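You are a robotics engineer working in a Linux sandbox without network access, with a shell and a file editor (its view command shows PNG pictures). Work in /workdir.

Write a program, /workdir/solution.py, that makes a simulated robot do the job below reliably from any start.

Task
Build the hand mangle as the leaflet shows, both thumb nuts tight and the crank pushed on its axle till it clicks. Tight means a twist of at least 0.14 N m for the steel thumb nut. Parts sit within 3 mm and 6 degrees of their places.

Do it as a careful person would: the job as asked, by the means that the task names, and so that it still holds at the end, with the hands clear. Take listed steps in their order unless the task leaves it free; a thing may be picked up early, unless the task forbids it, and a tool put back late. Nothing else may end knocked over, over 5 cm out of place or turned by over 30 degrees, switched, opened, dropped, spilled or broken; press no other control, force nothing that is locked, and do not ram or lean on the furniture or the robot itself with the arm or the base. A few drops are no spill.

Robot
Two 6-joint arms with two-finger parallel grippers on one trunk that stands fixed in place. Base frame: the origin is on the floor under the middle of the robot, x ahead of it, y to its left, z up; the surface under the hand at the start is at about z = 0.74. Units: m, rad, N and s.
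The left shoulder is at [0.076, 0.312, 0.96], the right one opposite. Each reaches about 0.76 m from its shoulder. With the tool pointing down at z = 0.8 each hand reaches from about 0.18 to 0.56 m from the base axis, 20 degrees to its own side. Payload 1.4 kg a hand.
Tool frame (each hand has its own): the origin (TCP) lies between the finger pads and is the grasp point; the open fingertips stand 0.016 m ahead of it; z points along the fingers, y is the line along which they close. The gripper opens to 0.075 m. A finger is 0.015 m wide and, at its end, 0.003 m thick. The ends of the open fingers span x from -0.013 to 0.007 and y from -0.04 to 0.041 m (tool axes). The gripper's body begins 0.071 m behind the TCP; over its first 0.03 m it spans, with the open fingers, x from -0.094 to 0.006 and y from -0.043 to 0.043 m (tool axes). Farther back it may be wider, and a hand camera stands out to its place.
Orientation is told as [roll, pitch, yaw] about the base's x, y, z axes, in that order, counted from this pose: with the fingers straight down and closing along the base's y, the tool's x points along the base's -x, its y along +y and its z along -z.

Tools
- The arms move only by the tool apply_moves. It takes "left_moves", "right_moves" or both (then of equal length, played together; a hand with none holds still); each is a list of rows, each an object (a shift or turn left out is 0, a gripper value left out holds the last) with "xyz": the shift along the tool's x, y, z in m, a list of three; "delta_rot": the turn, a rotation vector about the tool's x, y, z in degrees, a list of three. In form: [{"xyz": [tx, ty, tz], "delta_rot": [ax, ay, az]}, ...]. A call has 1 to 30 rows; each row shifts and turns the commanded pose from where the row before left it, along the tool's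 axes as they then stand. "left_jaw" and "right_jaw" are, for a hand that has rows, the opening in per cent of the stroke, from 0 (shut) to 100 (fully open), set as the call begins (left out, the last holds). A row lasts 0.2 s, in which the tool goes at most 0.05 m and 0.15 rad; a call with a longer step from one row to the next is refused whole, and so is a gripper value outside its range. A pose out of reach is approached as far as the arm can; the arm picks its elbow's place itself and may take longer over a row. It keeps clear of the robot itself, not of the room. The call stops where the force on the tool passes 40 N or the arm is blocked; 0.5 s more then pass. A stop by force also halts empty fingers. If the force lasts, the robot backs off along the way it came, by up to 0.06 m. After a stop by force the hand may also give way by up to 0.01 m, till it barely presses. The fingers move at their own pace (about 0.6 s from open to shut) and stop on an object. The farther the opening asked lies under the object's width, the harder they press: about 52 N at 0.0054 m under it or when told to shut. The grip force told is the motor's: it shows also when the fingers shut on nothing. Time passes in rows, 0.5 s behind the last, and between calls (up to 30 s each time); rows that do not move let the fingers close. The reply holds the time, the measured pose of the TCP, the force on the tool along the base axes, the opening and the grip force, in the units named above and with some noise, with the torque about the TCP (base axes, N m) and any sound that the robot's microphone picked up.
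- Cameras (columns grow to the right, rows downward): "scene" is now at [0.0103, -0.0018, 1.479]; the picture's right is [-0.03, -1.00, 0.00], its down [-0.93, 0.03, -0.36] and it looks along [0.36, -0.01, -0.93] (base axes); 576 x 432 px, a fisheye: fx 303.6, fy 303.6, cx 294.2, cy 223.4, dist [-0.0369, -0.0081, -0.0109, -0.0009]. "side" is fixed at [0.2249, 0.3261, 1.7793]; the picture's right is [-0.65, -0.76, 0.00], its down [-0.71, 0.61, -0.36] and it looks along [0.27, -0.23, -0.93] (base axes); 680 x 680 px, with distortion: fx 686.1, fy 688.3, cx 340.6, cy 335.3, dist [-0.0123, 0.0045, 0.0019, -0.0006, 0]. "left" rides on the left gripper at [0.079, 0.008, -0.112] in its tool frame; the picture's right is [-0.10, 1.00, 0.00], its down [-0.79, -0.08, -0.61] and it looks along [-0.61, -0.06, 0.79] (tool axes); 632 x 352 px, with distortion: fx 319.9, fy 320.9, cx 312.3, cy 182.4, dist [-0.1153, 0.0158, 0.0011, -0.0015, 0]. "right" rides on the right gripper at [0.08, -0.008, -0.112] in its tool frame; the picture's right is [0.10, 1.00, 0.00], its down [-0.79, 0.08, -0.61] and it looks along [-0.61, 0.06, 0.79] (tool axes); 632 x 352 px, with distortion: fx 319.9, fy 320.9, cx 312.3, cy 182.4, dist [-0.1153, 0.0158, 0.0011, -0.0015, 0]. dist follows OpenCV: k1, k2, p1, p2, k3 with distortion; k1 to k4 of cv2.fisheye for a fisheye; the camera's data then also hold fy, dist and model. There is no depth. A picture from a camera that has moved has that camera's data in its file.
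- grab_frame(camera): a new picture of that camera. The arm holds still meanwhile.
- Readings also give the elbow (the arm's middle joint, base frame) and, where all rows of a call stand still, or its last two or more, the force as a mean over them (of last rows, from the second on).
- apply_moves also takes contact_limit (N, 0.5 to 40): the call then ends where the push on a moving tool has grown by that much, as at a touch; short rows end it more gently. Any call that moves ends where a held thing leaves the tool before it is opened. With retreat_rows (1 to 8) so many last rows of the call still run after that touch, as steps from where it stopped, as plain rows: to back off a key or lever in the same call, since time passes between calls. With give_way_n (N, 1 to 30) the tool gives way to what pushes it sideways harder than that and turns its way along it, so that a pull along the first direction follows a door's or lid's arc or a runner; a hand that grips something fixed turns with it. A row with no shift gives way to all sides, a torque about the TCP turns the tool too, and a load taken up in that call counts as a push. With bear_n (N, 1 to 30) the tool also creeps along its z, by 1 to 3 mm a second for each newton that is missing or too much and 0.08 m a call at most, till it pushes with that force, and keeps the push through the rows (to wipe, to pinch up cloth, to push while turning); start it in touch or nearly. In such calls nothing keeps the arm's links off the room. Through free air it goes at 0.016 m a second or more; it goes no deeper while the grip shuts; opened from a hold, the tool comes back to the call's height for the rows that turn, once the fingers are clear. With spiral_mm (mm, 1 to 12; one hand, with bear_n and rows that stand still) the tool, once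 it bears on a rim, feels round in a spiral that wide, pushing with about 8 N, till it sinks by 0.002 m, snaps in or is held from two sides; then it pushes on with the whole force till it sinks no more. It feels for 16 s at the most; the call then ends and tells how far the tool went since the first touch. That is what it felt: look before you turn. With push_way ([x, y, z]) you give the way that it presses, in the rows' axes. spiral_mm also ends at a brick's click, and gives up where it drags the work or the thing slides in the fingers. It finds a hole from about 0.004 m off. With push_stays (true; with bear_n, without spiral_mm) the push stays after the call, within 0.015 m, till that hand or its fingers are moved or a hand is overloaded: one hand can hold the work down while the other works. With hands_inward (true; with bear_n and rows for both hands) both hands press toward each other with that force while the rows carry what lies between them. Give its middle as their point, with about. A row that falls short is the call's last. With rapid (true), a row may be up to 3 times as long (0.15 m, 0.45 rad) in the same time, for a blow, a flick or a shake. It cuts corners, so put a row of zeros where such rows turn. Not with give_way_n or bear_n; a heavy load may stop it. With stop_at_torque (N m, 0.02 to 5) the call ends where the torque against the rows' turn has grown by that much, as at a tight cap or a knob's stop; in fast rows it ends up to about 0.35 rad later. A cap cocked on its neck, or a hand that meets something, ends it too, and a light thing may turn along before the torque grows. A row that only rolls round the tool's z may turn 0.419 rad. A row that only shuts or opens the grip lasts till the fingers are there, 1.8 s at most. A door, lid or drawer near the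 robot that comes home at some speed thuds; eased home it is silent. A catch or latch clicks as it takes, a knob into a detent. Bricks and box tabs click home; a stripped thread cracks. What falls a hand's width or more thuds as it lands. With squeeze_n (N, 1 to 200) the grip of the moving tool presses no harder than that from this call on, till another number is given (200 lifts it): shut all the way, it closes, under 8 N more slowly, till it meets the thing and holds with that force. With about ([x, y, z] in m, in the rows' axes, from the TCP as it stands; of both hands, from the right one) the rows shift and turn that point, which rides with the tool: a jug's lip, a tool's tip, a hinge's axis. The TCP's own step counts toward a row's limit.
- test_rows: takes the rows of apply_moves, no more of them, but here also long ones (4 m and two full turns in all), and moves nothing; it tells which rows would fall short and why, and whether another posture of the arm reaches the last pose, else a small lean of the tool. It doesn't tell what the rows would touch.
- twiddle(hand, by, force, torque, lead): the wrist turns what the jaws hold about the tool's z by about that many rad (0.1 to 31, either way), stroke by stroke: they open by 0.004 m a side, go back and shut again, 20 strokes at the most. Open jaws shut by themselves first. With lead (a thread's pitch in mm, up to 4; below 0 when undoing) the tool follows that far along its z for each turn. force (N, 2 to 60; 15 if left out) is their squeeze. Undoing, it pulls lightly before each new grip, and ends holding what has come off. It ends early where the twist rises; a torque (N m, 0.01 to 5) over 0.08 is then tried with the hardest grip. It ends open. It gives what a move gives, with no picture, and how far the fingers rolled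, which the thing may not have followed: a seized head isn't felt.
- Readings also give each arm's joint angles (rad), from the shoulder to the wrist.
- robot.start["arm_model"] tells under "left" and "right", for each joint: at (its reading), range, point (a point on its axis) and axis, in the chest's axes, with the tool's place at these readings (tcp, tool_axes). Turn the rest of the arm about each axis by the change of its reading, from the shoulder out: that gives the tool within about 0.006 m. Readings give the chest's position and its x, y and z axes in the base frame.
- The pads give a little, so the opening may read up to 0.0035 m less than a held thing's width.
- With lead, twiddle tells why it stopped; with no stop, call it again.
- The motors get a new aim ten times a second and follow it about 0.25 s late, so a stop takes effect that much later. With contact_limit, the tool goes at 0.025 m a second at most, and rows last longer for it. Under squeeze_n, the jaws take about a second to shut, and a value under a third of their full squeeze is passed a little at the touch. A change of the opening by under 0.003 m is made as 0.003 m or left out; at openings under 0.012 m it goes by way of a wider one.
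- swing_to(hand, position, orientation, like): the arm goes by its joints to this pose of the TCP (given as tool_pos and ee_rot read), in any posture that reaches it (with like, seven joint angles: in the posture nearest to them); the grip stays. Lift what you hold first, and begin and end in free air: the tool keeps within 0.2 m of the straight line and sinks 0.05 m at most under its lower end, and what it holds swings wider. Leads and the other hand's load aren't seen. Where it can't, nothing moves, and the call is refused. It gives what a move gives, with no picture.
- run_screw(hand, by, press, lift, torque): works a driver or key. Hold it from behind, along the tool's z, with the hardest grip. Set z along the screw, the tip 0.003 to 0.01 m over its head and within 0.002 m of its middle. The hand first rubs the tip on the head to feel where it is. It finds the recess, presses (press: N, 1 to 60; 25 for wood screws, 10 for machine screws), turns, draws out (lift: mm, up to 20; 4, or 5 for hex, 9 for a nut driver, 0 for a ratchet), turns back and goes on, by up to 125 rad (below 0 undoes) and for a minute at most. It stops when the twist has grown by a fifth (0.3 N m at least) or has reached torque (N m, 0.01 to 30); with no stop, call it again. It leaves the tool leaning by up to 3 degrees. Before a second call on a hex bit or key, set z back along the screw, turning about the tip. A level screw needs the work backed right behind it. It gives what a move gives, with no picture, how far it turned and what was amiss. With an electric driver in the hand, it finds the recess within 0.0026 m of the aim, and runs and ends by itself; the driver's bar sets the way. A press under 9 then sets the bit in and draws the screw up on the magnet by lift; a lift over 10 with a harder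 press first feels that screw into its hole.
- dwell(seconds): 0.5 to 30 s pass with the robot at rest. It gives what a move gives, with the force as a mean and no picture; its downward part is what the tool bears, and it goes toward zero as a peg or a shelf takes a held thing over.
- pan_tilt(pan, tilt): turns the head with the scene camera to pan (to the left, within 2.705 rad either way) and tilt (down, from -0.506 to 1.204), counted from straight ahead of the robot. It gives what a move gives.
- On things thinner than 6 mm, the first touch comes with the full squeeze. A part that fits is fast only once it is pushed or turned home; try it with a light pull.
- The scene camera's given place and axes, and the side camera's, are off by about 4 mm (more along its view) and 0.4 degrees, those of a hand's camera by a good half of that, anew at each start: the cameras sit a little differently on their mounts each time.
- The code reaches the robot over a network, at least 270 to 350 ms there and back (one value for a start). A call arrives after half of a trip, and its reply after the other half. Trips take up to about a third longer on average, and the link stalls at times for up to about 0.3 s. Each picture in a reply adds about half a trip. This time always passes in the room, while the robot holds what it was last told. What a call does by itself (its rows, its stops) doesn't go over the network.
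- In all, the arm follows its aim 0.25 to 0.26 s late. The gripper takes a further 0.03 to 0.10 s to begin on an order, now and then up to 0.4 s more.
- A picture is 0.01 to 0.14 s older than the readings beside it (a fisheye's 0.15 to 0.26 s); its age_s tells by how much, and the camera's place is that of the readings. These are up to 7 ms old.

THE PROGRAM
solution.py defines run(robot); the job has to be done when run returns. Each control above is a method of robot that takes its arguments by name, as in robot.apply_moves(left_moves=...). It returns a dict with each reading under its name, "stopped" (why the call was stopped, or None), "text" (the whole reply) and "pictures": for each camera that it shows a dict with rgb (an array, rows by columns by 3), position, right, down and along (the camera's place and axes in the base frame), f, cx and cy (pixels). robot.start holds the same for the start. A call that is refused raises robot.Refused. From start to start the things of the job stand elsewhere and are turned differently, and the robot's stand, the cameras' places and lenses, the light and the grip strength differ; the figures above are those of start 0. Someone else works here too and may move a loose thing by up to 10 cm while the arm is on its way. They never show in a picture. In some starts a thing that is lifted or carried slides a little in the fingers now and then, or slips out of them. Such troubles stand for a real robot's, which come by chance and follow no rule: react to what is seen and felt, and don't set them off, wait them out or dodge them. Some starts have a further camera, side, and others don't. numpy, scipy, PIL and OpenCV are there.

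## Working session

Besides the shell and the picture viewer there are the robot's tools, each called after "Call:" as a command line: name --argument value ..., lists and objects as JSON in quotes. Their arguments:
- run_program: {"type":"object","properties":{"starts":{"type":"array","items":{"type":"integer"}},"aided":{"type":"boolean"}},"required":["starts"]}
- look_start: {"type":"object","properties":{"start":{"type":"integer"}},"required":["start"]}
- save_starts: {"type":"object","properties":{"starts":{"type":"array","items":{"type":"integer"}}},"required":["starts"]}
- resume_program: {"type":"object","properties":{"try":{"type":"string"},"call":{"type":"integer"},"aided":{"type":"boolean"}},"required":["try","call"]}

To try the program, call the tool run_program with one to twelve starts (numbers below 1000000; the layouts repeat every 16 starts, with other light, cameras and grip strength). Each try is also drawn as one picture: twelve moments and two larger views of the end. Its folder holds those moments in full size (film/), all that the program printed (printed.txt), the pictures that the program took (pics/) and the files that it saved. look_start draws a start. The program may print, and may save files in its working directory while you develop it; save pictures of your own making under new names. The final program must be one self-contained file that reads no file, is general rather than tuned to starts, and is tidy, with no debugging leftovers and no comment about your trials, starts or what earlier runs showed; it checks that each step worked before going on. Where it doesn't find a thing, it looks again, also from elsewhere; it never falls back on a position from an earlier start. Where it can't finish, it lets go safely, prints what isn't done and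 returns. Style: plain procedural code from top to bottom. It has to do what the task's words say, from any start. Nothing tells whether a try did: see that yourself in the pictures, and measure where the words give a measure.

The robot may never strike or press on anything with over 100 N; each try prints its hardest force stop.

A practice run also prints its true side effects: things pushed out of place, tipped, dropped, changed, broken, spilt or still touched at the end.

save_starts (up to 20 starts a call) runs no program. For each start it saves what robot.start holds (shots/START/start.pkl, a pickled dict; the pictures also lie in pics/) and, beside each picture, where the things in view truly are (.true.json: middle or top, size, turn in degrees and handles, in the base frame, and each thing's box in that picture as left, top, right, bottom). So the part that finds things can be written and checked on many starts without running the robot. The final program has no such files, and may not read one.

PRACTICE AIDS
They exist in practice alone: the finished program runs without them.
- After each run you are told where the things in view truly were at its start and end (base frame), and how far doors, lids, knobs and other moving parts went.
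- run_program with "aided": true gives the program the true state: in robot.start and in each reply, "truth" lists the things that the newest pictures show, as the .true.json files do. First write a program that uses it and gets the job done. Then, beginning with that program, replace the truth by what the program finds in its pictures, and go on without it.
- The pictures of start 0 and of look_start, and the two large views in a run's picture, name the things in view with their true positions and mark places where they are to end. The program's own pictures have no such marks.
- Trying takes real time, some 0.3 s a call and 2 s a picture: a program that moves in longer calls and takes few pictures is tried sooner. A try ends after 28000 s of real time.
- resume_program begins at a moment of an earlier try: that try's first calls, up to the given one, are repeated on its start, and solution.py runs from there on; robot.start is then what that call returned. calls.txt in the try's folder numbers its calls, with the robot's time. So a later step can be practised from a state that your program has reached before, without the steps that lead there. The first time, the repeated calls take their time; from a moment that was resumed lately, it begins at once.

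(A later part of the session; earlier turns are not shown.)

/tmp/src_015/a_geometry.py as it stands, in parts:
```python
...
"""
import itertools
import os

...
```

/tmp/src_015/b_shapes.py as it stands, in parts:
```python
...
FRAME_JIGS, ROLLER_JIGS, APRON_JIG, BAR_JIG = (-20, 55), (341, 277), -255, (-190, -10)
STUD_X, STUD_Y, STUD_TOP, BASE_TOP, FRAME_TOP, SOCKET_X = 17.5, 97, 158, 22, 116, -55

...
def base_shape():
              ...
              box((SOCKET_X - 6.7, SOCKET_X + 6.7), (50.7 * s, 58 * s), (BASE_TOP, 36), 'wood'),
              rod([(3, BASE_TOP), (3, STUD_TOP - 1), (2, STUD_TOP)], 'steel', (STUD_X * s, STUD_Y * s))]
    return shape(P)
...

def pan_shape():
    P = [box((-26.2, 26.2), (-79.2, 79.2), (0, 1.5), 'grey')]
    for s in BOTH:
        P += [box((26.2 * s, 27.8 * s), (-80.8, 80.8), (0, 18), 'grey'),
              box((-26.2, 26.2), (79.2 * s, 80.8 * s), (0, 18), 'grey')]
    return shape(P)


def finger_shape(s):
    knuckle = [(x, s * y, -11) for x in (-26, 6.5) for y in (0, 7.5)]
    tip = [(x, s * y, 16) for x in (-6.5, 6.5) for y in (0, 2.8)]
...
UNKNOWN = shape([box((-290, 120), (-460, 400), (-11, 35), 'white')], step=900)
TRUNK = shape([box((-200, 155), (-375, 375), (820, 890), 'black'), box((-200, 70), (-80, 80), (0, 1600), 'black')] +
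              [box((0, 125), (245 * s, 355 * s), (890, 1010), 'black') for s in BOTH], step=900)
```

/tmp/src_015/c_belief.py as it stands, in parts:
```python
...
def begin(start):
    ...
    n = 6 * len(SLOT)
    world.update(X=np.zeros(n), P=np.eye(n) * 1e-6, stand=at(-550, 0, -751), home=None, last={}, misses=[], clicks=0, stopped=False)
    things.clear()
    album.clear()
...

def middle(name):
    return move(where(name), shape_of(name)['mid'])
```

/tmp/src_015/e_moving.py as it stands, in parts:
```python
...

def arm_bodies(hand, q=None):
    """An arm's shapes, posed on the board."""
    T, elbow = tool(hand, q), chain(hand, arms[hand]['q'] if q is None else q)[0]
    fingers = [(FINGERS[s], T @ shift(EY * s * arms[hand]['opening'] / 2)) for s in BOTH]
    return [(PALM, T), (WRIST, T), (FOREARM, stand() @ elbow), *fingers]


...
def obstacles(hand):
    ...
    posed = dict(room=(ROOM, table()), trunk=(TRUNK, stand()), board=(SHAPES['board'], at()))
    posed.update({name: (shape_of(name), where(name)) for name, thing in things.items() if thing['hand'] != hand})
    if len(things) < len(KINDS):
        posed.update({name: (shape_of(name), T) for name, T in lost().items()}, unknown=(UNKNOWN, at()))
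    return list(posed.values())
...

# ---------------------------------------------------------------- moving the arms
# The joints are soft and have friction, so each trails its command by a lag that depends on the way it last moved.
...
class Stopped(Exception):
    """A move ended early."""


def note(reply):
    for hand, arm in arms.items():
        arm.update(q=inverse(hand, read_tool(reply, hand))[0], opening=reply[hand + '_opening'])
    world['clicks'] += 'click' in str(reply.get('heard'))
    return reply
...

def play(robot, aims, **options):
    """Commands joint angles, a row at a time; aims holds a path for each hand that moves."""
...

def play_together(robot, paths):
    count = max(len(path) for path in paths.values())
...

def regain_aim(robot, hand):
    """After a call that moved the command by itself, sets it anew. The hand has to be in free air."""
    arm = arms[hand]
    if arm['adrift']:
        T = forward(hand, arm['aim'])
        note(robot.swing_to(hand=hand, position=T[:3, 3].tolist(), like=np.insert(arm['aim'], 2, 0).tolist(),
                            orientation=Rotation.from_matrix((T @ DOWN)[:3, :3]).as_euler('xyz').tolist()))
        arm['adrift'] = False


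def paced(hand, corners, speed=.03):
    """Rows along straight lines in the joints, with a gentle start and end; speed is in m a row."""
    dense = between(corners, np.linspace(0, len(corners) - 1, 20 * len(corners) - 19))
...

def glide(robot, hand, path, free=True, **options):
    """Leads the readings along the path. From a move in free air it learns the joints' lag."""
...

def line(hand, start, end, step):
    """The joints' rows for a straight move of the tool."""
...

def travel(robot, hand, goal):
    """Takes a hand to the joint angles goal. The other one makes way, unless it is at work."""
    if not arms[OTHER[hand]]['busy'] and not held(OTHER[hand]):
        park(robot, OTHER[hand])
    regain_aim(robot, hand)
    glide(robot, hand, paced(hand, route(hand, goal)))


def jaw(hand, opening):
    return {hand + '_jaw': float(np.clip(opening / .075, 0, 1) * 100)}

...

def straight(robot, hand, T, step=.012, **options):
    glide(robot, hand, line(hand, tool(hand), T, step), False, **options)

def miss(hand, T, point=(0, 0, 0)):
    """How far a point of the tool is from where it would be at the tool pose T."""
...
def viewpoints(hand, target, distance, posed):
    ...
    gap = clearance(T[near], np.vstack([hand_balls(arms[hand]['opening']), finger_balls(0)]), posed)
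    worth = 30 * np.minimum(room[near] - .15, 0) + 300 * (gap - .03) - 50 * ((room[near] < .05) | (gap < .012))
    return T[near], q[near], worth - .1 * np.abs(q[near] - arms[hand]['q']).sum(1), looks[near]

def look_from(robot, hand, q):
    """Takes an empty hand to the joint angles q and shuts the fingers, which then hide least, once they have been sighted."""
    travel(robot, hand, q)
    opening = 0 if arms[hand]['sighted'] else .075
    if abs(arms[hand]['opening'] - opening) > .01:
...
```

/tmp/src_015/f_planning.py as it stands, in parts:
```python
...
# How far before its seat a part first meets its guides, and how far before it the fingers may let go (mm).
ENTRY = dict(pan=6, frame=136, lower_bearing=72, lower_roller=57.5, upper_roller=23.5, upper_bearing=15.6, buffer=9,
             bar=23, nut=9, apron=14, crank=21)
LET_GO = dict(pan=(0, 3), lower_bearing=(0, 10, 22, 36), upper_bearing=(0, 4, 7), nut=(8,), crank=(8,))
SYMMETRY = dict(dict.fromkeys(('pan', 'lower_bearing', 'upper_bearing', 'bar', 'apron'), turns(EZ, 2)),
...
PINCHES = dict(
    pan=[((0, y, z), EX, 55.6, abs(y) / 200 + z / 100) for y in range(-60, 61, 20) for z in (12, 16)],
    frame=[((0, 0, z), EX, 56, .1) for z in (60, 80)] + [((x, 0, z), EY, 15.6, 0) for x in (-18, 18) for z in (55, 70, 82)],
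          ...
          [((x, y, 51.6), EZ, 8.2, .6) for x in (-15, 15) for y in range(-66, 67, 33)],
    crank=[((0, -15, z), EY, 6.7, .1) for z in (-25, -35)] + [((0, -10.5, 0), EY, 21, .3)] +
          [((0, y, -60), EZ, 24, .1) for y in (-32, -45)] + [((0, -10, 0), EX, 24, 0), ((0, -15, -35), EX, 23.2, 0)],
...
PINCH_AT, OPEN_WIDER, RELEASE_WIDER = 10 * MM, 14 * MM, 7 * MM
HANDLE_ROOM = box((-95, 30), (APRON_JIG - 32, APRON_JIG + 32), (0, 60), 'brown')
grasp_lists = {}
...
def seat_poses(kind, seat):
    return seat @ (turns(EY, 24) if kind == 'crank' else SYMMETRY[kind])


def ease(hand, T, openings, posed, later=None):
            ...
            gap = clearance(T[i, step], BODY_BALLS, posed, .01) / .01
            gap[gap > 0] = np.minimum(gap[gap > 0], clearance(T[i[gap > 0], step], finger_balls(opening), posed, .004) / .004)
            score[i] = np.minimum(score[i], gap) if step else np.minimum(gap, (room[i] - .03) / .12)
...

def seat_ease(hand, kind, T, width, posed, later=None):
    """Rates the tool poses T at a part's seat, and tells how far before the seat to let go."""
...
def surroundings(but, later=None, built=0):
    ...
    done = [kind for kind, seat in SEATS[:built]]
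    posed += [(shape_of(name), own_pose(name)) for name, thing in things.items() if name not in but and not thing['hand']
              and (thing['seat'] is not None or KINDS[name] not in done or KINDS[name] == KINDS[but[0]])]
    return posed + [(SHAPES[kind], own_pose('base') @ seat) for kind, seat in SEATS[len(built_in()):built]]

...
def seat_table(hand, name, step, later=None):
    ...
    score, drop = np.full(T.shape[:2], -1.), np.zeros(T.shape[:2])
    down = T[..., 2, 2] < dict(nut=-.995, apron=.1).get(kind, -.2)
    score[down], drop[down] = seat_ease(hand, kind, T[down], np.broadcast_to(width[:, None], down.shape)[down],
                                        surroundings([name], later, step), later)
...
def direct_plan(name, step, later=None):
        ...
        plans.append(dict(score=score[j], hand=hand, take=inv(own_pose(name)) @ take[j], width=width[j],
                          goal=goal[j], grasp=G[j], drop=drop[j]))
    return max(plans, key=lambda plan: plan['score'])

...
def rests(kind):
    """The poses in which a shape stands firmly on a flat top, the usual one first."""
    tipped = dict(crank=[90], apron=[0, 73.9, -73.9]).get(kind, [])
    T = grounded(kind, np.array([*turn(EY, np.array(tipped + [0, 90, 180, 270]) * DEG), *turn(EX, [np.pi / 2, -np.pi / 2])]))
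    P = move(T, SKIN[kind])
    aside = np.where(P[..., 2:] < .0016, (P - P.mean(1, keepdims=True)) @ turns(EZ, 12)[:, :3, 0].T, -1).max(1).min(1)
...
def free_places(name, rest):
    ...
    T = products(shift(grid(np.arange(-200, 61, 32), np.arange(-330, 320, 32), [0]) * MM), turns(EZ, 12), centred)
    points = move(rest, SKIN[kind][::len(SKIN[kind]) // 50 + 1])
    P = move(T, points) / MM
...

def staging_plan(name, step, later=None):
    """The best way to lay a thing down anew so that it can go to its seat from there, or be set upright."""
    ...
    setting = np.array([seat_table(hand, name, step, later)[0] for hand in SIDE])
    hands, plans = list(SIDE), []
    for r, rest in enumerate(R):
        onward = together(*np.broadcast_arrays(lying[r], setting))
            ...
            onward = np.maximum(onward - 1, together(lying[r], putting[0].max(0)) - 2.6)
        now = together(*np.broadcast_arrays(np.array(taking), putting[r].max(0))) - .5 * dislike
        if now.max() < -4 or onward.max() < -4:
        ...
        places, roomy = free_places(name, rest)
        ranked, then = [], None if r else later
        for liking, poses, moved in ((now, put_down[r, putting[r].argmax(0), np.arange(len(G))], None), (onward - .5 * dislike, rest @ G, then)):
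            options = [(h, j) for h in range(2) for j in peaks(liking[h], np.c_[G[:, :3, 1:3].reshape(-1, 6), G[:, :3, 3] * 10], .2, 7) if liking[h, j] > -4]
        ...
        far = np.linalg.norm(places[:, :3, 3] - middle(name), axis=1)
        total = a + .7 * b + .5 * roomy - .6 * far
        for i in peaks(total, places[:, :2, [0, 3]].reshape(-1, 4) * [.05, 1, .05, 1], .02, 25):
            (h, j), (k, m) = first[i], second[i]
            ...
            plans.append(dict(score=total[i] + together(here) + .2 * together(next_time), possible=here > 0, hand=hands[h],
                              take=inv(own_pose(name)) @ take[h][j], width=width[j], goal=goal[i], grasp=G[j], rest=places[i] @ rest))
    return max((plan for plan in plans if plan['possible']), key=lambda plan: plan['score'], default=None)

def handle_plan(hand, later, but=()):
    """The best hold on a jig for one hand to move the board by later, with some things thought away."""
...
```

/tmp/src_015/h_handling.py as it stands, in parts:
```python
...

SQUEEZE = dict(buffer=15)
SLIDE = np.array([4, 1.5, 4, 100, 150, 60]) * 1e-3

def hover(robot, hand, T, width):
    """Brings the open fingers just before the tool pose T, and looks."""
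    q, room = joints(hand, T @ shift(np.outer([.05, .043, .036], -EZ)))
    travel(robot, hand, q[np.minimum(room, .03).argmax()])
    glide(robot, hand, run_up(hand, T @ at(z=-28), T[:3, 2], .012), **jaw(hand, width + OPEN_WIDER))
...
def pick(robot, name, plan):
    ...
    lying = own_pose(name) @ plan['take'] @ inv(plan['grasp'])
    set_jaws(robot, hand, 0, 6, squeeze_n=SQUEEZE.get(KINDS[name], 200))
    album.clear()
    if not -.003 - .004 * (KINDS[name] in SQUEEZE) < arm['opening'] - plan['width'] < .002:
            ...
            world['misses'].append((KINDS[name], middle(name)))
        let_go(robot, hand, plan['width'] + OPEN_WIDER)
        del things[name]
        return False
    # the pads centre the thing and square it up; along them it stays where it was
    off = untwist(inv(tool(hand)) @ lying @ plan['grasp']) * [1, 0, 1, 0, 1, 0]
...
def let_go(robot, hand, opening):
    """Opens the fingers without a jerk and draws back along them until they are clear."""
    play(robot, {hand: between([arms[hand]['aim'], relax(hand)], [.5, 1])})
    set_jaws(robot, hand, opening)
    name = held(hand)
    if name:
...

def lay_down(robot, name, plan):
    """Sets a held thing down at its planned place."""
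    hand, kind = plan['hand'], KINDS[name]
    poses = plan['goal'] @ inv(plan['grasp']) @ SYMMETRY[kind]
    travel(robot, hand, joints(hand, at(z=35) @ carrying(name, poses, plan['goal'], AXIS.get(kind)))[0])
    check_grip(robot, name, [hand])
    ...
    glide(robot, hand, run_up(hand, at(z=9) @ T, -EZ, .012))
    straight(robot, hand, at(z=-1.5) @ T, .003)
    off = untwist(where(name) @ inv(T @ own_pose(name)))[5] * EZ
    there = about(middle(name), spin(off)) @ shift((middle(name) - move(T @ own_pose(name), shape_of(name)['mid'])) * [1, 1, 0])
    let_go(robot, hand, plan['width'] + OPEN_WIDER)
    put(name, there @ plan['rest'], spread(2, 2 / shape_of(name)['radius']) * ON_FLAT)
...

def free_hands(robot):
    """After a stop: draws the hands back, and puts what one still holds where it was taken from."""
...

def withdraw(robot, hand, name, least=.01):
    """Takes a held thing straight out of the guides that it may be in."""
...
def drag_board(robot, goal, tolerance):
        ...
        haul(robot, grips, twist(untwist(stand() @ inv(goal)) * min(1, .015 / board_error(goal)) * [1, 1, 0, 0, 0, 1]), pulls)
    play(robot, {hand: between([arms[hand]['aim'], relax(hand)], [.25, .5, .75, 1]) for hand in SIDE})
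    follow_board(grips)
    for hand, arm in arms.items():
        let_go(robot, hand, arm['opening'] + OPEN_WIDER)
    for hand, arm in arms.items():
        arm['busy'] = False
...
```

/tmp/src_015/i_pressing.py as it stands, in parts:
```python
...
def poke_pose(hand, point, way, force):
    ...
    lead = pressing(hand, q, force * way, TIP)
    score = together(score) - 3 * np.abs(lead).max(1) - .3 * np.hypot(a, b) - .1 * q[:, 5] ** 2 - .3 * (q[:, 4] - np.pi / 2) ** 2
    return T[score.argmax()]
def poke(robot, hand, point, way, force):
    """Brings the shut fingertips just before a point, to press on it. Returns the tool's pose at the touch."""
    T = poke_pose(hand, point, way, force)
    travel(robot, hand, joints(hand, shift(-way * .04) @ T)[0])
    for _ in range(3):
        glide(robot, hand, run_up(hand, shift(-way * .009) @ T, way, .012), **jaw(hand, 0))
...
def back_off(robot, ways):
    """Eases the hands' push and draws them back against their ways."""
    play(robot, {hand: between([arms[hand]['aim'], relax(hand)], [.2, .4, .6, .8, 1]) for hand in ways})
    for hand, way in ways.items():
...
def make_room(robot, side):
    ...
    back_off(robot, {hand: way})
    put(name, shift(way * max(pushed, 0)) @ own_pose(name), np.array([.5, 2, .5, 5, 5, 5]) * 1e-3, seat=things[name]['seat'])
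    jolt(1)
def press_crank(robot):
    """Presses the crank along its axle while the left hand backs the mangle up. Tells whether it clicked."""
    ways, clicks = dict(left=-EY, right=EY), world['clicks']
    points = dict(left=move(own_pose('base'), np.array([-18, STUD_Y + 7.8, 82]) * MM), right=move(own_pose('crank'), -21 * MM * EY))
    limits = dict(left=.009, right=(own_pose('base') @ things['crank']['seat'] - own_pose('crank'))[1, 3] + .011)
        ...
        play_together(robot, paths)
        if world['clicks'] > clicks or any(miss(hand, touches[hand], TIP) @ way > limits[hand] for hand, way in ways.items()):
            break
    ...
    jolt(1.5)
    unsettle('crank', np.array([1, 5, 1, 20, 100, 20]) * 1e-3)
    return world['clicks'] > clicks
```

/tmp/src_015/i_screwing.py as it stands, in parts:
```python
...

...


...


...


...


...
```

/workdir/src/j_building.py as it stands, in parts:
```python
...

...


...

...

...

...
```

```bash
cd /workdir/dev && cat > /tmp/e1.py <<'E'
from sub import *
# ---- shapes
sub('src/b_shapes.py','17.5, 97, 158, 22, 116, -55','17.5, 97, 160, 22, 116, -55')
sub('src/b_shapes.py',"rod([(3, BASE_TOP), (3, STUD_TOP - 1), (2, STUD_TOP)], 'steel'","rod([(3, BASE_TOP), (3.1, STUD_TOP - 2), (1.8, STUD_TOP)], 'steel'")
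cut('src/b_shapes.py','def pan_shape():','def finger_shape','''def pan_shape():
    P = [box((-26.2, 26.2), (-79.2, 79.2), (0, 1.5), 'grey')]
    corner = ((26.2, 76.8), (27.8, 76.8), (26.6, 79.6), (23.8, 80.8), (23.8, 79.2))
    for s in BOTH:
        P += [box((26.2 * s, 27.8 * s), (-76.8, 76.8), (0, 18), 'grey'), box((-23.8, 23.8), (79.2 * s, 80.8 * s), (0, 18), 'grey')]
        P += [hull([(s * x, e * y, z) for x, y in corner for z in (0, 18)], 'grey', 3) for e in BOTH]
    return shape(P)


''')
cut('src/b_shapes.py',"TRUNK = shape(",None,'''APRON_ZONE = shape([box((-23, 23), (-78, 78), (0, 59), 'wood')], step=900)
TRUNK = shape([box((-200, 170), (-440, 440), (787, 864), 'black'), box((-200, 70), (-80, 80), (0, 1600), 'black')] +
              [box((0, 116), (252 * s, 348 * s), (840, 1010), 'black') for s in BOTH], step=900)


''')
# ---- belief
sub('src/c_belief.py',"home=None, last={}, misses=[], clicks=0, stopped=False)","home=None, last={}, misses=[], clicks=0,\n                 intent=None, failed=[], staged=[], tight=set())")
sub('src/c_belief.py','''def middle(name):''','''def bulk_of(name):
    """The shape that others have to keep clear of. The apron tips over easily as long as it stands free."""
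    return APRON_ZONE if name == 'apron' and name not in built_in() else shape_of(name)


def middle(name):''')
# ---- moving
f='src/e_moving.py'
sub(f,"posed.update({name: (shape_of(name), where(name)) for name, thing in things.items() if thing['hand'] != hand})","posed.update({name: (bulk_of(name), where(name)) for name, thing in things.items() if thing['hand'] != hand})")
sub(f,"posed.update({name: (shape_of(name), T) for name, T in lost().items()}","posed.update({name: (bulk_of(name), T) for name, T in lost().items()}")
sub(f,'''def arm_bodies(hand, q=None):
    """An arm's shapes, posed on the board."""
    T, elbow = tool(hand, q), chain(hand, arms[hand]['q'] if q is None else q)[0]
    fingers = [(FINGERS[s], T @ shift(EY * s * arms[hand]['opening'] / 2)) for s in BOTH]
    return [(PALM, T), (WRIST, T), (FOREARM, stand() @ elbow), *fingers]
''','''def finger_bodies(opening, T=at()):
    return [(FINGERS[s], T @ shift(EY * s * opening / 2)) for s in BOTH]


def arm_bodies(hand, q=None):
    """An arm's shapes, posed on the board."""
    T, elbow = tool(hand, q), chain(hand, arms[hand]['q'] if q is None else q)[0]
    return [(PALM, T), (WRIST, T), (FOREARM, stand() @ elbow), *finger_bodies(arms[hand]['opening'], T)]
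''')
sub(f,'''# ---------------------------------------------------------------- moving the arms''','''def luck(hand, T):
    """For tool poses: 1, but less near those at which something has gone wrong before."""
    factor = np.ones(T.shape[:-2])
    for F in [F for failed, F in world['failed'] if failed == hand]:
        apart = np.linalg.norm((T - F)[..., :3, 3], axis=-1) / .05 + np.linalg.norm((T - F)[..., :3, :3], axis=(-2, -1)) / .6
        factor *= 1 - .8 * np.exp(-apart ** 2)
    return factor


def shun():
    """Remembers that something went wrong at the tool pose that was last aimed for."""
    world['failed'] += [world['intent']] if world['intent'] else []
    world['intent'] = None


# ---------------------------------------------------------------- moving the arms''')
sub(f,"world['clicks'] += 'click' in str(reply.get('heard'))","world['clicks'] += any(sound in str(reply.get('heard')) for sound in ('click', 'snap'))")
cut(f,'def play(robot','def play_together','''def play(robot, aims, strict=True, **options):
    """Commands joint angles, a row at a time; aims holds a path for each hand that moves.
    Unless strict, the move may end where the robot holds the arm back from itself."""
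    paths = {hand: np.vstack([arms[hand]['aim'], np.clip(path, Q_LOW + .005, Q_HIGH - .005)]) for hand, path in aims.items()}
    cuts = np.max([lengths(strides(hand, path), .045, .14) for hand, path in paths.items()], axis=0).astype(int) + 1
    s = np.cumsum(np.repeat(1 / cuts, cuts))
    for first in range(0, len(s), 30):
        rows = {hand + '_moves': rows_along(hand, between(path, s[first:first + 30])) for hand, path in paths.items()}
        reply = note(robot.apply_moves(**rows, **options))
        if reply['stopped'] or 'out of reach' in reply['text']:
            for hand in aims:
                lose_aim(hand)
            if reply['stopped'] or strict:
                raise Stopped(reply['stopped'] or 'held back')
            break
    return reply


''')
cut(f,'def regain_aim','def paced','''def regain_aim(robot, hand):
    """After a call that moved the command by itself, sets it anew. The hand has to be in free air."""
    arm = arms[hand]
    if arm['adrift']:
        T = forward(hand, arm['aim'])
        with contextlib.suppress(robot.Refused):
            note(robot.swing_to(hand=hand, position=T[:3, 3].tolist(), like=np.insert(arm['aim'], 2, 0).tolist(),
                                orientation=Rotation.from_matrix((T @ DOWN)[:3, :3]).as_euler('xyz').tolist()))
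            arm['adrift'] = False


''')
sub('src/a_geometry.py','import itertools\n','import collections\nimport contextlib\nimport itertools\n')
cut(f,'def glide(robot','def line(hand','''def glide(robot, hand, path, **options):
    """Leads the readings along a path through free air, and learns the joints' lag from that."""
    arm = arms[hand]
    if (np.minimum(path - Q_LOW, Q_HIGH - path) < -.04).any():
        raise Stopped('out of reach')
    aims, way, run = ahead_of(hand, path)
    play(robot, {hand: np.vstack([aims, aims[-1]])}, **options)
    if np.abs(arm['q'] - path[-1]).max() > .08:
        lose_aim(hand)
        raise Stopped('off course')
    j = np.flatnonzero(run > .7 * WIND_UP)
    usual = np.array([SAG + DRAG, SAG - DRAG])[way[j], j]
    arm['lag'][way[j], j] = np.clip((arm['q'] - arm['aim'] + burden(hand, arm['q']))[j], usual - .02, usual + .02)


''')
cut(f,'def travel(robot','def jaw(','''def travel(robot, hand, goal):
    """Takes a hand to the joint angles goal. The other one makes way, unless it is at work."""
    if not arms[OTHER[hand]]['busy'] and not held(OTHER[hand]):
        park(robot, OTHER[hand])
    regain_aim(robot, hand)
    glide(robot, hand, paced(hand, route(hand, goal)))
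    regain_aim(robot, hand)


''')
cut(f,'def straight(robot','def miss(','''def straight(robot, hand, T, step=.012):
    """Moves the tool straight toward T, as far as the arm can."""
    aims = ahead_of(hand, line(hand, tool(hand), T, step))[0]
    play(robot, {hand: np.vstack([aims, aims[-1]])}, strict=False)


''')
sub(f,'''    worth = 30 * np.minimum(room[near] - .15, 0) + 300 * (gap - .03) - 50 * ((room[near] < .05) | (gap < .012))
''','''    worth = (30 * np.minimum(room[near] - .15, 0) + 300 * (gap - .03) - 50 * ((room[near] < .05) | (gap < .012)) -
             10 * np.maximum(q[near, 0] - .8, 0) + 8 * (luck(hand, T[near]) - 1))
''')
sub(f,'''    travel(robot, hand, q)
    opening = 0 if''','''    world['intent'] = hand, tool(hand, q)
    travel(robot, hand, q)
    opening = 0 if''')
# ---- planning
f='src/f_planning.py'
sub(f,'''ENTRY = dict(pan=6, frame=136, lower_bearing=72, lower_roller=57.5, upper_roller=23.5, upper_bearing=15.6, buffer=9,
             bar=23, nut=9, apron=14, crank=21)
LET_GO = dict(pan=(0, 3), lower_bearing=(0, 10, 22, 36), upper_bearing=(0, 4, 7), nut=(8,), crank=(8,))''','''ENTRY = dict(pan=5.5, frame=138, lower_bearing=72, lower_roller=57.5, upper_roller=23.5, upper_bearing=15.6, buffer=9,
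             bar=25, nut=11, apron=14, crank=21)
LET_GO = dict(lower_bearing=(0, 10, 22, 36), upper_bearing=(0, 4, 7), nut=(6.5,), crank=(5,))''')
sub(f,"abs(y) / 200 + z / 100) for y in range(-60, 61, 20) for z in (12, 16)]","abs(y) / 70 + z / 100) for y in range(-60, 61, 20) for z in (12, 16)]")
sub(f,"crank=[((0, -15, z), EY, 6.7, .1) for z in (-25, -35)] + [((0, -10.5, 0), EY, 21, .3)] +","crank=[((0, -15, z), EY, 6.7, .5) for z in (-25, -35)] + [((0, -10.5, 0), EY, 21, .5)] +")
sub(f,'''HANDLE_ROOM = ''','''STUD_BALLS = np.vstack([balls(grid([STUD_X * s], [STUD_Y * s], np.arange(STUD_TOP - 2, 60, -5)) * MM, 4) for s in BOTH])
HANDLE_ROOM = ''')
sub(f,'''    return seat @ (turns(EY, 24) if kind == 'crank' else SYMMETRY[kind])
''','''    """The like poses of a part in its seat. The crank is put on hanging down, so that it does not swing."""
    return seat @ (turn(EY, np.arange(-30, 31, 10) * DEG) if kind == 'crank' else SYMMETRY[kind])


def filling(step):
    """The part that is in a step's seat, if any."""
    kind, seat = SEATS[step]
    return next((name for name in built_in() if KINDS[name] == kind and things[name]['seat'][1, 3] * seat[1, 3] > -.002), None)
''')
cut(f,'            gap[gap > 0] = np.minimum(gap[gap > 0]','def seat_ease','''            clear = T[i[gap > 0], step]
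            fingers = np.minimum(clearance(clear, finger_balls(opening), posed, .004),
                                 clearance(inv(clear) @ own_pose('base'), STUD_BALLS, finger_bodies(opening), .004))
            gap[gap > 0] = np.minimum(gap[gap > 0], fingers / .004)
            score[i] = np.minimum(score[i], gap) if step else np.minimum(gap, (room[i] - .03) / .12)
    return np.where(score > 0, score * luck(hand, T[:, 0]), score)


def pick_ease(hand, T, width, posed, later=None):
    """Rates taking hold at the tool poses T: coming in along the fingers, and lifting."""
    runs = np.stack([T, T @ at(z=-25), at(z=18) @ T, at(z=38) @ T], 1)
    return ease(hand, runs, np.minimum(width[:, None] + [OPEN_WIDER, OPEN_WIDER, 0, 0], .075), posed, later)


''')
sub(f,"    posed += [(shape_of(name), own_pose(name)) for name, thing in things.items() if name not in but","    posed += [(bulk_of(name), own_pose(name)) for name, thing in things.items() if name not in but")
sub(f,"for kind, seat in SEATS[len(built_in()):built]]","for step, (kind, seat) in enumerate(SEATS[:built]) if not filling(step)]")
sub(f,'''    down = T[..., 2, 2] < dict(nut=-.995, apron=.1).get(kind, -.2)
''','''    down = T[..., 2, 2] < dict(nut=-.93, apron=.1).get(kind, -.2)
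    if kind == 'nut':  # with the wrist over the stud, the nut can be turned without the arm swinging round it
        down &= T[..., 2, 0] < -.1
''')
cut(f,"    tipped = dict(crank=[90]","    P = move(T, SKIN[kind])",'''    tipped = dict(crank=[90], apron=[0, 73.9, -73.9], nut=[0, 45]).get(kind, [0])
    T = turn(EY, np.array(tipped + [angle for angle in (0, 90, 180, 270) if angle not in tipped]) * DEG)
    T = grounded(kind, T[:-1] if kind in ('nut', 'buffer') else np.array([*T, *turn(EX, [np.pi / 2, -np.pi / 2])]))
''')
cut(f,"    points = move(rest, SKIN[kind][::len","def staging_plan",'''    points = move(rest, skin(bulk_of(name)['pieces'], max(8, SHAPES[kind]['radius'] / MM / 4)))
    P = move(T, points) / MM
    T = T[((P[..., 0] > BOARD_X[0] + 20) & (P[..., 0] < BOARD_X[1] - 5) & (P[..., 1] > BOARD_Y[0] + 8) & (P[..., 1] < BOARD_Y[1] - 8)).all(1)]
    jigs = dict(SHAPES['board'], pieces=SHAPES['board']['pieces'][1:] + [HANDLE_ROOM])
    gap = np.minimum(clearance(T, balls(points, 0), [(jigs, at())], .02) * 2, clearance(T, balls(points, 0), surroundings([name])[3:], .04))
    return T[gap > .012], gap[gap > .012] / .04


''')
cut(f,"    hands, plans = list(SIDE), []\n    for r, rest","        now = together(",'''    # onwards[rest, hand, grasp]: how well it goes on from there, to the seat or else to a further rest
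    onwards = together(*np.broadcast_arrays(lying[:, None], setting)) - .7 * (np.arange(len(R)) > 0)[:, None, None]
    links = together(*np.broadcast_arrays(lying[:, None], putting.max(1)))
    for _ in range(2):
        onwards[1:] = np.maximum(onwards, (links + onwards.max((1, 2))[:, None] - 3).max(1)[:, None])[1:]
    hands, plans = list(SIDE), []
    for r, (rest, onward) in enumerate(zip(R, onwards)):
''')
sub(f,"        ranked, then = [], None if r else later\n","        if not len(places):\n            continue\n        ranked, then = [], None if r else later\n")
sub(f,"        total = a + .7 * b + .5 * roomy - .6 * far\n","        total = a + .7 * b + (1.5 if kind == 'apron' else .7) * roomy - .6 * far - world['staged'].count((name, r)) * (1.5 if r else .5)\n")
sub(f,"grasp=G[j], rest=places[i] @ rest))","grasp=G[j],\n                              rest=places[i] @ rest, label=(name, r)))")
sub(f,'''def handle_plan(''','''def putting_plan(name):
    """The best place for a held thing as it now lies in the fingers; failing that, where it was taken from."""
    hand, kind = things[name]['hand'], KINDS[name]
    grasp, origin = inv(own_pose(name)), arms[hand]['origin']
    options = []
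    if kind in ('lower_roller', 'upper_roller', 'bar'):
        lying = products(JIG_PLACES[name], turns(EZ, 2), SYMMETRY[kind])
        options.append((lying, np.ones(len(lying))))
    for r, rest in enumerate(rests(kind) if 'roller' not in kind else []):
        places, roomy = free_places(name, rest)
        lying = rest @ SYMMETRY[kind]
        lying = lying[(flat_ease(lying @ grasp, origin['width']) - (lying @ grasp)[:, 2, 2]).argmax()]
        options.append((places @ lying, .7 * roomy + 2 * flat_ease(lying @ grasp, origin['width']) - 2 - (r > 0)))
    lying, liking = (np.concatenate(column) for column in zip(*options))
    T = lying @ grasp
    liking += 1.5 * reach_ease(hand, T) + luck(hand, T) - .3 * strain(hand, T) - np.linalg.norm(T[:, :3, 3] - middle(name), axis=1)
    some = peaks(liking, np.c_[T[:, :3, 3], T[:, :3, 0] * .05], .015, 40)
    score = pick_ease(hand, at(z=1) @ T[some], np.full(len(some), origin['width']), surroundings([name]))
    best = some[(together(score) + liking[some]).argmax()]
    return dict(origin, goal=T[best], grasp=grasp, rest=lying[best]) if score.max() > 0 else origin


def handle_plan(''')
E
PYTHONPATH=. python3 /tmp/e1.py; grep -n "glide(\|straight(" ../src/*.py | grep "False\|options" 
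```

```text
../src/e_moving.py:210:def glide(robot, hand, path, **options):
```

```bash
cd /workdir/dev && cat > /tmp/e2.py <<'E'
from sub import *
f='src/h_handling.py'
sub(f,"SQUEEZE = dict(buffer=15)\nSLIDE = np.array([4, 1.5, 4, 100, 150, 60]) * 1e-3","SQUEEZE = dict(buffer=5)\nSLIDE = np.array([4, .5, 4, 40, 150, 40]) * 1e-3")
sub(f,'''    q, room = joints(hand, T @ shift(np.outer([.05, .043, .036], -EZ)))
''','''    world['intent'] = hand, T
    q, room = joints(hand, T @ shift(np.outer([.05, .043, .036], -EZ)))
''')
sub(f,"    set_jaws(robot, hand, 0, 6, squeeze_n=SQUEEZE.get(KINDS[name], 200))\n","    set_jaws(robot, hand, 0, 10 if KINDS[name] in SQUEEZE else 6, strict=False, squeeze_n=SQUEEZE.get(KINDS[name], 200))\n")
sub(f,"        let_go(robot, hand, plan['width'] + OPEN_WIDER)\n        del things[name]\n","        shun()\n        let_go(robot, hand, plan['width'] + OPEN_WIDER)\n        del things[name]\n")
sub(f,'''    play(robot, {hand: between([arms[hand]['aim'], relax(hand)], [.5, 1])})
    set_jaws(robot, hand, opening)
''','''    play(robot, {hand: between([arms[hand]['aim'], relax(hand)], [.5, 1])}, strict=False)
    set_jaws(robot, hand, opening, strict=False)
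''')
sub(f,'''    travel(robot, hand, joints(hand, at(z=35) @ carrying(''','''    world['intent'] = hand, plan['goal']
    travel(robot, hand, joints(hand, at(z=35) @ carrying(''')
sub(f,'''    straight(robot, hand, at(z=-1.5) @ T, .003)
''','''    straight(robot, hand, at(z=-1.5) @ T, .003)
    if miss(hand, T, PINCH_AT * EZ)[2] > .005:
        raise Stopped('does not come down')
''')
sub(f,'''        lay_down(robot, name, plan)
    return plan is not None
''','''        lay_down(robot, name, plan)
        world['staged'].append(plan['label'])
    return plan is not None
''')
cut(f,'def free_hands','def withdraw','''def free_hands(robot, anywhere):
    """After a stop: draws the hands back, and lays down what one still holds, at need anywhere."""
    note(robot.dwell(seconds=.6))
    album.clear()
    for hand in sorted(SIDE, key=lambda hand: bool(held(hand))):
        arm, name = arms[hand], held(hand)
        if name and arm['opening'] < .6 * arm['grip']:
            world['last'][name] = grounded(KINDS[name], where(name))
            del things[name]
        elif name and anywhere:
            T = shift(np.outer(np.arange(0, .4, .003), -EZ)) @ tool(hand)
            straight(robot, hand, T[np.argmax(clearance(T, laden_balls(hand), obstacles(hand)) < .003)])
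            let_go(robot, hand, arm['opening'] + OPEN_WIDER)
        elif name:
            withdraw(robot, hand, name)
            lay_down(robot, name, putting_plan(name))
        elif arm['adrift'] or arm['busy']:
            let_go(robot, hand, arm['opening'] + RELEASE_WIDER)
        arm['busy'] = False


''')
sub(f,'''    follow_board(grips)
    for hand, arm in arms.items():
        let_go(''','''    follow_board(grips)
    world['failed'].clear()
    for hand, arm in arms.items():
        let_go(''')
sub(f,"    play(robot, {hand: between([arms[hand]['aim'], relax(hand)], [.25, .5, .75, 1]) for hand in SIDE})","    play(robot, {hand: between([arms[hand]['aim'], relax(hand)], [.25, .5, .75, 1]) for hand in SIDE}, strict=False)")

f='src/i_pressing.py'
sub(f,"    score = together(score) - 3 * np.abs(lead)","    score = together(score) - 3 * np.abs(lead)")
sub(f,'''    T = poke_pose(hand, point, way, force)
''','''    T = poke_pose(hand, point, way, force)
    world['intent'] = hand, shift(-way * .008) @ T
''')
sub(f,"[.2, .4, .6, .8, 1]) for hand in ways})","[.2, .4, .6, .8, 1]) for hand in ways}, strict=False)")
sub(f,"shift(way * max(pushed, 0)) @ own_pose(name)","shift(way * np.clip(pushed, 0, max(wanted - .0025, 0) + .001)) @ own_pose(name)")
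sub(f,"    ways, clicks = dict(left=-EY, right=EY), world['clicks']\n","    ways = dict(left=-EY, right=EY)\n")
sub(f,"        if world['clicks'] > clicks or any(","        if world['clicks'] or any(")
sub(f,'''    unsettle('crank', np.array([1, 5, 1, 20, 100, 20]) * 1e-3)
    return world['clicks'] > clicks
''','''    unsettle('crank', np.array([1, 4, 1, 20, 100, 20]) * 1e-3)
    if not sits(robot, 'crank', ['right'], np.array([2, 4, 2, 40, 100, 40]) * 1e-3) and not world['clicks']:
        things['crank']['seat'] = None
    return world['clicks'] > 0
''')
open('/workdir/src/i_screwing.py','w').write('''# ---------------------------------------------------------------- the thumb nuts

LEAD = 1 * MM / (2 * np.pi)
TIGHT = .22
NOTCH = 2 * np.pi / 48
NUT_GRIP = at(z=13) @ DOWN @ turn(EY, -14 * DEG) @ shift(-PINCH_AT * EZ)  # the wrist stands over the stud


def wind(robot, hand, centre, sense):
    """Turns a held nut about its stud, clockwise for sense 1, as far as the wrist goes, pressing it down lightly."""
    angles = np.arange(1, 30 if sense > 0 else 16) * NOTCH
    path, room = joints(hand, about(centre, turn(-EZ * sense, angles)) @ tool(hand))
    path = path[np.minimum.accumulate(room + (angles < .2)) > .08]
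    play(robot, {hand: ahead_of(hand, path)[0] + pressing(hand, path, -2.5 * EZ)})


def start_thread(robot, step, plan):
    """Turns a nut back to find the thread, and then on."""
    park(robot, OTHER[plan['hand']])
    for sense in (-1, 1):
        wind(robot, plan['hand'], seat_of(step)[:3, 3], sense)
    plan.update(goal=tool(plan['hand']), eyes=[plan['hand']])


def nut_height(name):
    """How far a nut is above its seat."""
    return own_pose(name)[2, 3] - things[name]['seat'][2, 3]


def stroke_poses(hand, name):
    """The tool poses of the longest clockwise stroke that a hand can make on a nut."""
    centre = (own_pose('base') @ things[name]['seat'])[:3, 3] + max(nut_height(name), 0) * EZ
    T = shift(centre) @ turn(-EZ, np.arange(48) * NOTCH) @ NUT_GRIP
    q, room = joints(hand, T)
    order = np.argsort(-SIDE[hand] * q[:, 5])
    runs = np.split(order, np.flatnonzero(np.diff(room[order] > .08)) + 1)
    return T[max(runs, key=lambda run: len(run) * (room[run[0]] > .08))]


def stroke(robot, hand, name, fine):
    """One stroke on a nut: a long one under a light grip, or a short slow one under a firm grip.
    Returns how far it turned, and whether the twist rose to that of a tight nut."""
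    arm = arms[hand]
    path = joints(hand, stroke_poses(hand, name))[0]
    now, first = np.abs(path[:, 5] - arm['q'][5]).argmin(), fine * (len(path) // 2)
    glide(robot, hand, between(path, np.linspace(now, first, abs(now - first) + 2)))
    set_jaws(robot, hand, 0, 4, squeeze_n=30 if fine else 16)
    if not .019 < arm['opening'] < .027:
        things[name]['seat'] = None
        raise Stopped('no nut between the fingers')
    path, began, resisted = between(path, first + np.linspace(0, 2.6, 29)) if fine else path[1:], arm['q'][5], False
    press = pressing(hand, path, -2 * EZ * (nut_height(name) > .005))
    press[-3:] = 0
    try:
        play(robot, {hand: ahead_of(hand, path)[0] + press}, stop_at_torque=TIGHT)
    except Stopped as stop:
        if any(word in str(stop) for word in ('held back', 'blocked', 'passed its limit')):
            raise
        resisted = True
    turned = abs(arm['q'][5] - began)
    if not resisted:
        play(robot, {hand: [relax(hand)]})
    set_jaws(robot, hand, .024 + OPEN_WIDER)
    regain_aim(robot, hand)
    sunk = np.clip(turned * LEAD, 0, max(nut_height(name), 0))
    put(name, shift(-sunk * EZ) @ own_pose(name), np.array([.5, .5, .7, 10, 10, 10]) * 1e-3, seat=things[name]['seat'])
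    return turned, resisted


def tighten(robot, name):
    """Runs a nut down and turns it till it is tight. Tells whether it is."""
    hand = 'left' if middle(name)[1] > 0 else 'right'
    T = stroke_poses(hand, name)
    hover(robot, hand, T[len(T) // 2], .024)
    T = stroke_poses(hand, name)
    arms[hand]['busy'] = True
    arrive(robot, hand, T[len(T) // 2])
    fine, total = nut_height(name) < .002 and name in world['run_down'], 0
    for count in range(26):
        turned, resisted = stroke(robot, hand, name, fine)
        total += turned
        if fine and resisted:
            break
        fine = resisted or not fine and total > 45
        if count % 3 == 2:
            jolt(.5)
            look(robot, hand)
    let_go(robot, hand, .024 + OPEN_WIDER)
    arms[hand]['busy'] = False
    jolt(.7)
    for other in built_in():
        if KINDS[other] in ('bar', 'buffer', 'nut'):
            unsettle(other, np.array([.3, .3, 1.5, 15, 15, 3]) * 1e-3)
    confirm([look(robot, hand)], name, np.array([1, 1, 4, 20, 20, 20]) * 1e-3)
    if total > 1:  # this may have eased the other nut
        world['tight'].clear()
    if fine and resisted and nut_height(name) < .0035:
        world['tight'].add(name)
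        world['run_down'].add(name)
    return name in world['tight']


''')
sub('src/c_belief.py',"staged=[], tight=set())","staged=[], run_down=set(), tight=set())")

f='src/j_building.py'
sub(f,"NUDGES = grid(","LEAN_IN = dict(pan=4 * DEG, upper_bearing=7 * DEG)  # parts whose edges are not chamfered enter with one edge first\nNUDGES = grid(")
sub(f,'''    """The tool pose at which the held part is so far before its seat."""
''','''    """The tool pose at which the held part is so far before its seat; a leaning part has its low edge nearer the middle."""
''')
sub(f,'''    return shift(-way_in(kind) * gap) @ T
''','''    lean = about(seat_of(step)[:3, 3], turn(EY, plan['lean']))
    return shift(-way_in(kind) * gap - np.sign(plan['lean']) * .003 * EX) @ lean @ T
''')
sub('src/f_planning.py',"goal=goal[j], grasp=G[j], drop=drop[j]))","goal=goal[j], grasp=G[j], drop=drop[j], lean=0))")
sub(f,'''def sink(robot''','''def best_lean(name, step, plan):
    """Toward which side a part had best lean as it enters; 0 if it need not, or cannot."""
    kind = KINDS[name]
    if kind not in LEAN_IN:
        return 0
    leans = np.array(BOTH) * LEAN_IN[kind]
    T = np.array([[seating(name, step, dict(plan, lean=lean), (ENTRY[kind] + gap) * MM) for gap in (-3, 20)] for lean in leans])
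    score = ease(plan['hand'], T, np.full((2, 2), plan['width']), surroundings([name]))
    return leans[(score - .1 * strain(plan['hand'], T[:, 0])).argmax()] * (score.max() > 0)


def slide_in(robot, name, step, plan):
    """Sets a leaning part on the rim of its guide, slides it till its low edge meets the guide's wall, and rights it."""
    hand, entry, side = plan['hand'], ENTRY[KINDS[name]] * MM, np.sign(plan['lean']) * EX
    point = leading_points(name, tool(hand)).mean(0)
    play(robot, {hand: pushing(hand, at(z=-(gap_left(name, step, plan) - entry) / MM - 1) @ tool(hand), -1.5 * EZ, point, .002)})
    play(robot, {hand: pushing(hand, shift(.005 * side) @ tool(hand), 2 * side - 2 * EZ, point, .001)})
    plan['lean'] = 0
    T = seating(name, step, plan, min(gap_left(name, step, plan), entry - .002))
    play(robot, {hand: pushing(hand, T, side - 2.5 * EZ, point, .003)})


def sink(robot''')
sub(f,'''    least = gap
    for _ in range(20):
        inside = gap < entry - .004
        if gap < end + .001 or force > (12 if inside else 4):''','''    least, more = gap, 1.5 if KINDS[name] in SQUEEZE else 4
    for _ in range(20):
        inside = gap < entry - .004
        if gap < end + .001 or force > (3 if inside else 1) * more:''')
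sub(f,"and progress > .001 else force + 4","and progress > .001 else force + more")
cut(f,"    travel(robot, hand, joints(hand, waiting_pose","def displacement",'''    world['intent'] = hand, plan['goal']
    travel(robot, hand, joints(hand, waiting_pose(name, step, plan))[0])
    plan['eyes'] = watch(robot, name, step, plan)
    world['intent'] = hand, plan['goal']
    check_grip(robot, name, plan['eyes'])
    jams = 0
    for count in range(8):
        score, drop = seat_ease(hand, kind, seating(name, step, plan)[None], np.array([plan['width']]), surroundings([name]))
        if score[0] < -.7:
            raise Stopped('the part has slid too far')
        end = plan['drop'] = drop[0]
        plan['lean'] = best_lean(name, step, plan) if count % 3 < 2 else 0
        off = across @ line_up(robot, name, step, plan, NUDGES[(fits @ chance).argmax()] @ across)
        if plan['lean']:
            slide_in(robot, name, step, plan)
        left = sink(robot, name, step, plan, end)
        for _ in range(2):
            if .0025 < left < entry - end - .005:
                straight(robot, hand, seating(name, step, plan, min(end + left + .008, entry - .003)), .004)
                jolt(.6)
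                check_grip(robot, name, plan['eyes'])
                left = sink(robot, name, step, plan, end)
        if kind in SQUEEZE:
            check_grip(robot, name, plan['eyes'])
            left = gap_left(name, step, plan) - end
        jams += left < entry - end - .005 and kind != 'crank'
        if left < np.clip(entry - end - .005, .0025, .003 if kind == 'crank' else .005) or jams > 1:
            return True
        chance *= 1 - .8 * fits[np.linalg.norm(NUDGES - off, axis=1).argmin()]
        jolt(.6)
        straight(robot, hand, shift(way * (gap_left(name, step, plan) - entry - .012)) @ tool(hand), .008)
    return False


''')
sub(f,'''    return np.linalg.norm(off * (1 - .85 * np.abs(way_in(kind)) * (kind in ('nut', 'crank'))), axis=1).max()
''','''    leniency = dict(nut=[1, 1, .15], crank=[1, .15, 1], bar=[.8, .8, .6]).get(kind, 1)
    return np.linalg.norm(off * leniency, axis=1).max()
''')
sub(f,'''    if not insert(robot, name, step, plan):
        raise Stopped('does not go in')
    if kind == 'nut':
        start_thread(robot, name, step, plan)
''','''    world['clicks'] = 0
    if not insert(robot, name, step, plan):
        raise Stopped('does not go in')
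    if kind == 'nut':
        start_thread(robot, step, plan)
''')
sub(f,'''def in_jig(name):''','''def check_below(robot, step):
    """Looks whether the parts that a step builds on are still in their seats."""
    kind, seat = SEATS[step]
    below = [other for other, _ in SEATS[:step] if other != kind][-1:]
    for name in built_in():
        if KINDS[name] in below and things[name]['seat'][1, 3] * seat[1, 3] > -.002:
            view(robot, middle(name), .2)
            if not sits(robot, name, [], spread(3, 60)):
                things[name]['seat'] = None
    return True


def in_jig(name):''')
sub(f,'''    pictures = [look(robot, hand) for hand in eyes]
    while True:
        if KINDS[name] == 'crank':''','''    pictures = [look(robot, hand) for hand in eyes]
    while True:
        if KINDS[name] == 'crank':''')
sub(f,"            view(robot, middle(name), .2)\n            if not sits(robot, name, [], spread(3, 60)):","            if not sits(robot, name, [view(robot, middle(name), .2)['hand']], spread(3, 60)):")
cut(f,'def persist(',None,'''def recover(robot):
    """Frees the hands after a stop, each time in another way."""
    for count in range(7):
        shun()
        with contextlib.suppress(robot.Refused, *TROUBLES):
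            return free_hands(robot, count > 3)


def persist(robot, attempts, action, *arguments):
    """Repeats an action until it tells of success."""
    for _ in range(attempts):
        try:
            if action(robot, *arguments):
                return True
        except (robot.Refused, *TROUBLES):
            recover(robot)
    return False


''')
sub('src/e_moving.py','''    """A move ended early."""
''','''    """A move ended early."""


TROUBLES = Stopped, LookupError, ValueError  # the latter two: a thing was lost from sight, or no way was found
''')
f='src/k_run.py'
sub(f,"            persist(robot, 5, gather,","            persist(robot, 6, gather,")
open('/workdir/'+f,'a').write('''

def next_job():
    """The first thing of the leaflet that is not done: its words, its action and that action's arguments."""
    nuts = sorted((name for name in built_in() if KINDS[name] == 'nut'), key=lambda name: name in world['run_down'])
    for step, (kind, seat) in enumerate(SEATS):
        for name in nuts if kind == 'apron' else []:
            if name not in world['tight']:
                return 'tightening the thumb nut', tighten, name
        if not filling(step):
            return 'putting in the ' + kind.replace('_', ' '), try_step, step
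    return None if world['clicks'] else ('pressing the crank home', press_crank)


def build(robot):
    """Follows the leaflet. Returns what failed."""
    tries = collections.Counter()
    while job := next_job():
        tries[job] += 1
        if tries[job] > 12:
            return job[0] + ' failed; the steps after it are not done'
        if job[1] is try_step and tries[job] in (5, 9):
            persist(robot, 2, check_below, job[2])
        else:
            persist(robot, 1, *job[1:])


def run(robot):
    begin(robot.start)
    failed = prepare(robot) or build(robot)
    if world['home'] is not None and not persist(robot, 3, drag_board, at(x=8) @ world['home'], .012):
        print('The work board is not back in its place.')
    persist(robot, 3, clear_away)
    print(f'Not done: {failed}.' if failed else 'The mangle is built.')
''')
E
tail -c 200 ../src/k_run.py | cat -A | tail -6; PYTHONPATH=. python3 /tmp/e2.py; cd ..; cat mk; ./mk && python3 -c "import solution"
```

```text
        return 'not all parts were found'$
    world['home'] = stand()$
    if not persist(robot, 3, drag_board, WORK, .006):$
        return 'the work board could not be drawn within reach'$
$
$
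#!/bin/bash
# ./mk [dev files...]: solution.py = src/*.py (+ dev files); dev/sol.py = src only, for offline tests
cd /workdir
cat src/*.py > dev/sol.py
cat src/*.py "$@" > solution.py
python3 -m py_compile solution.py && wc -l solution.py
2664 solution.py
```

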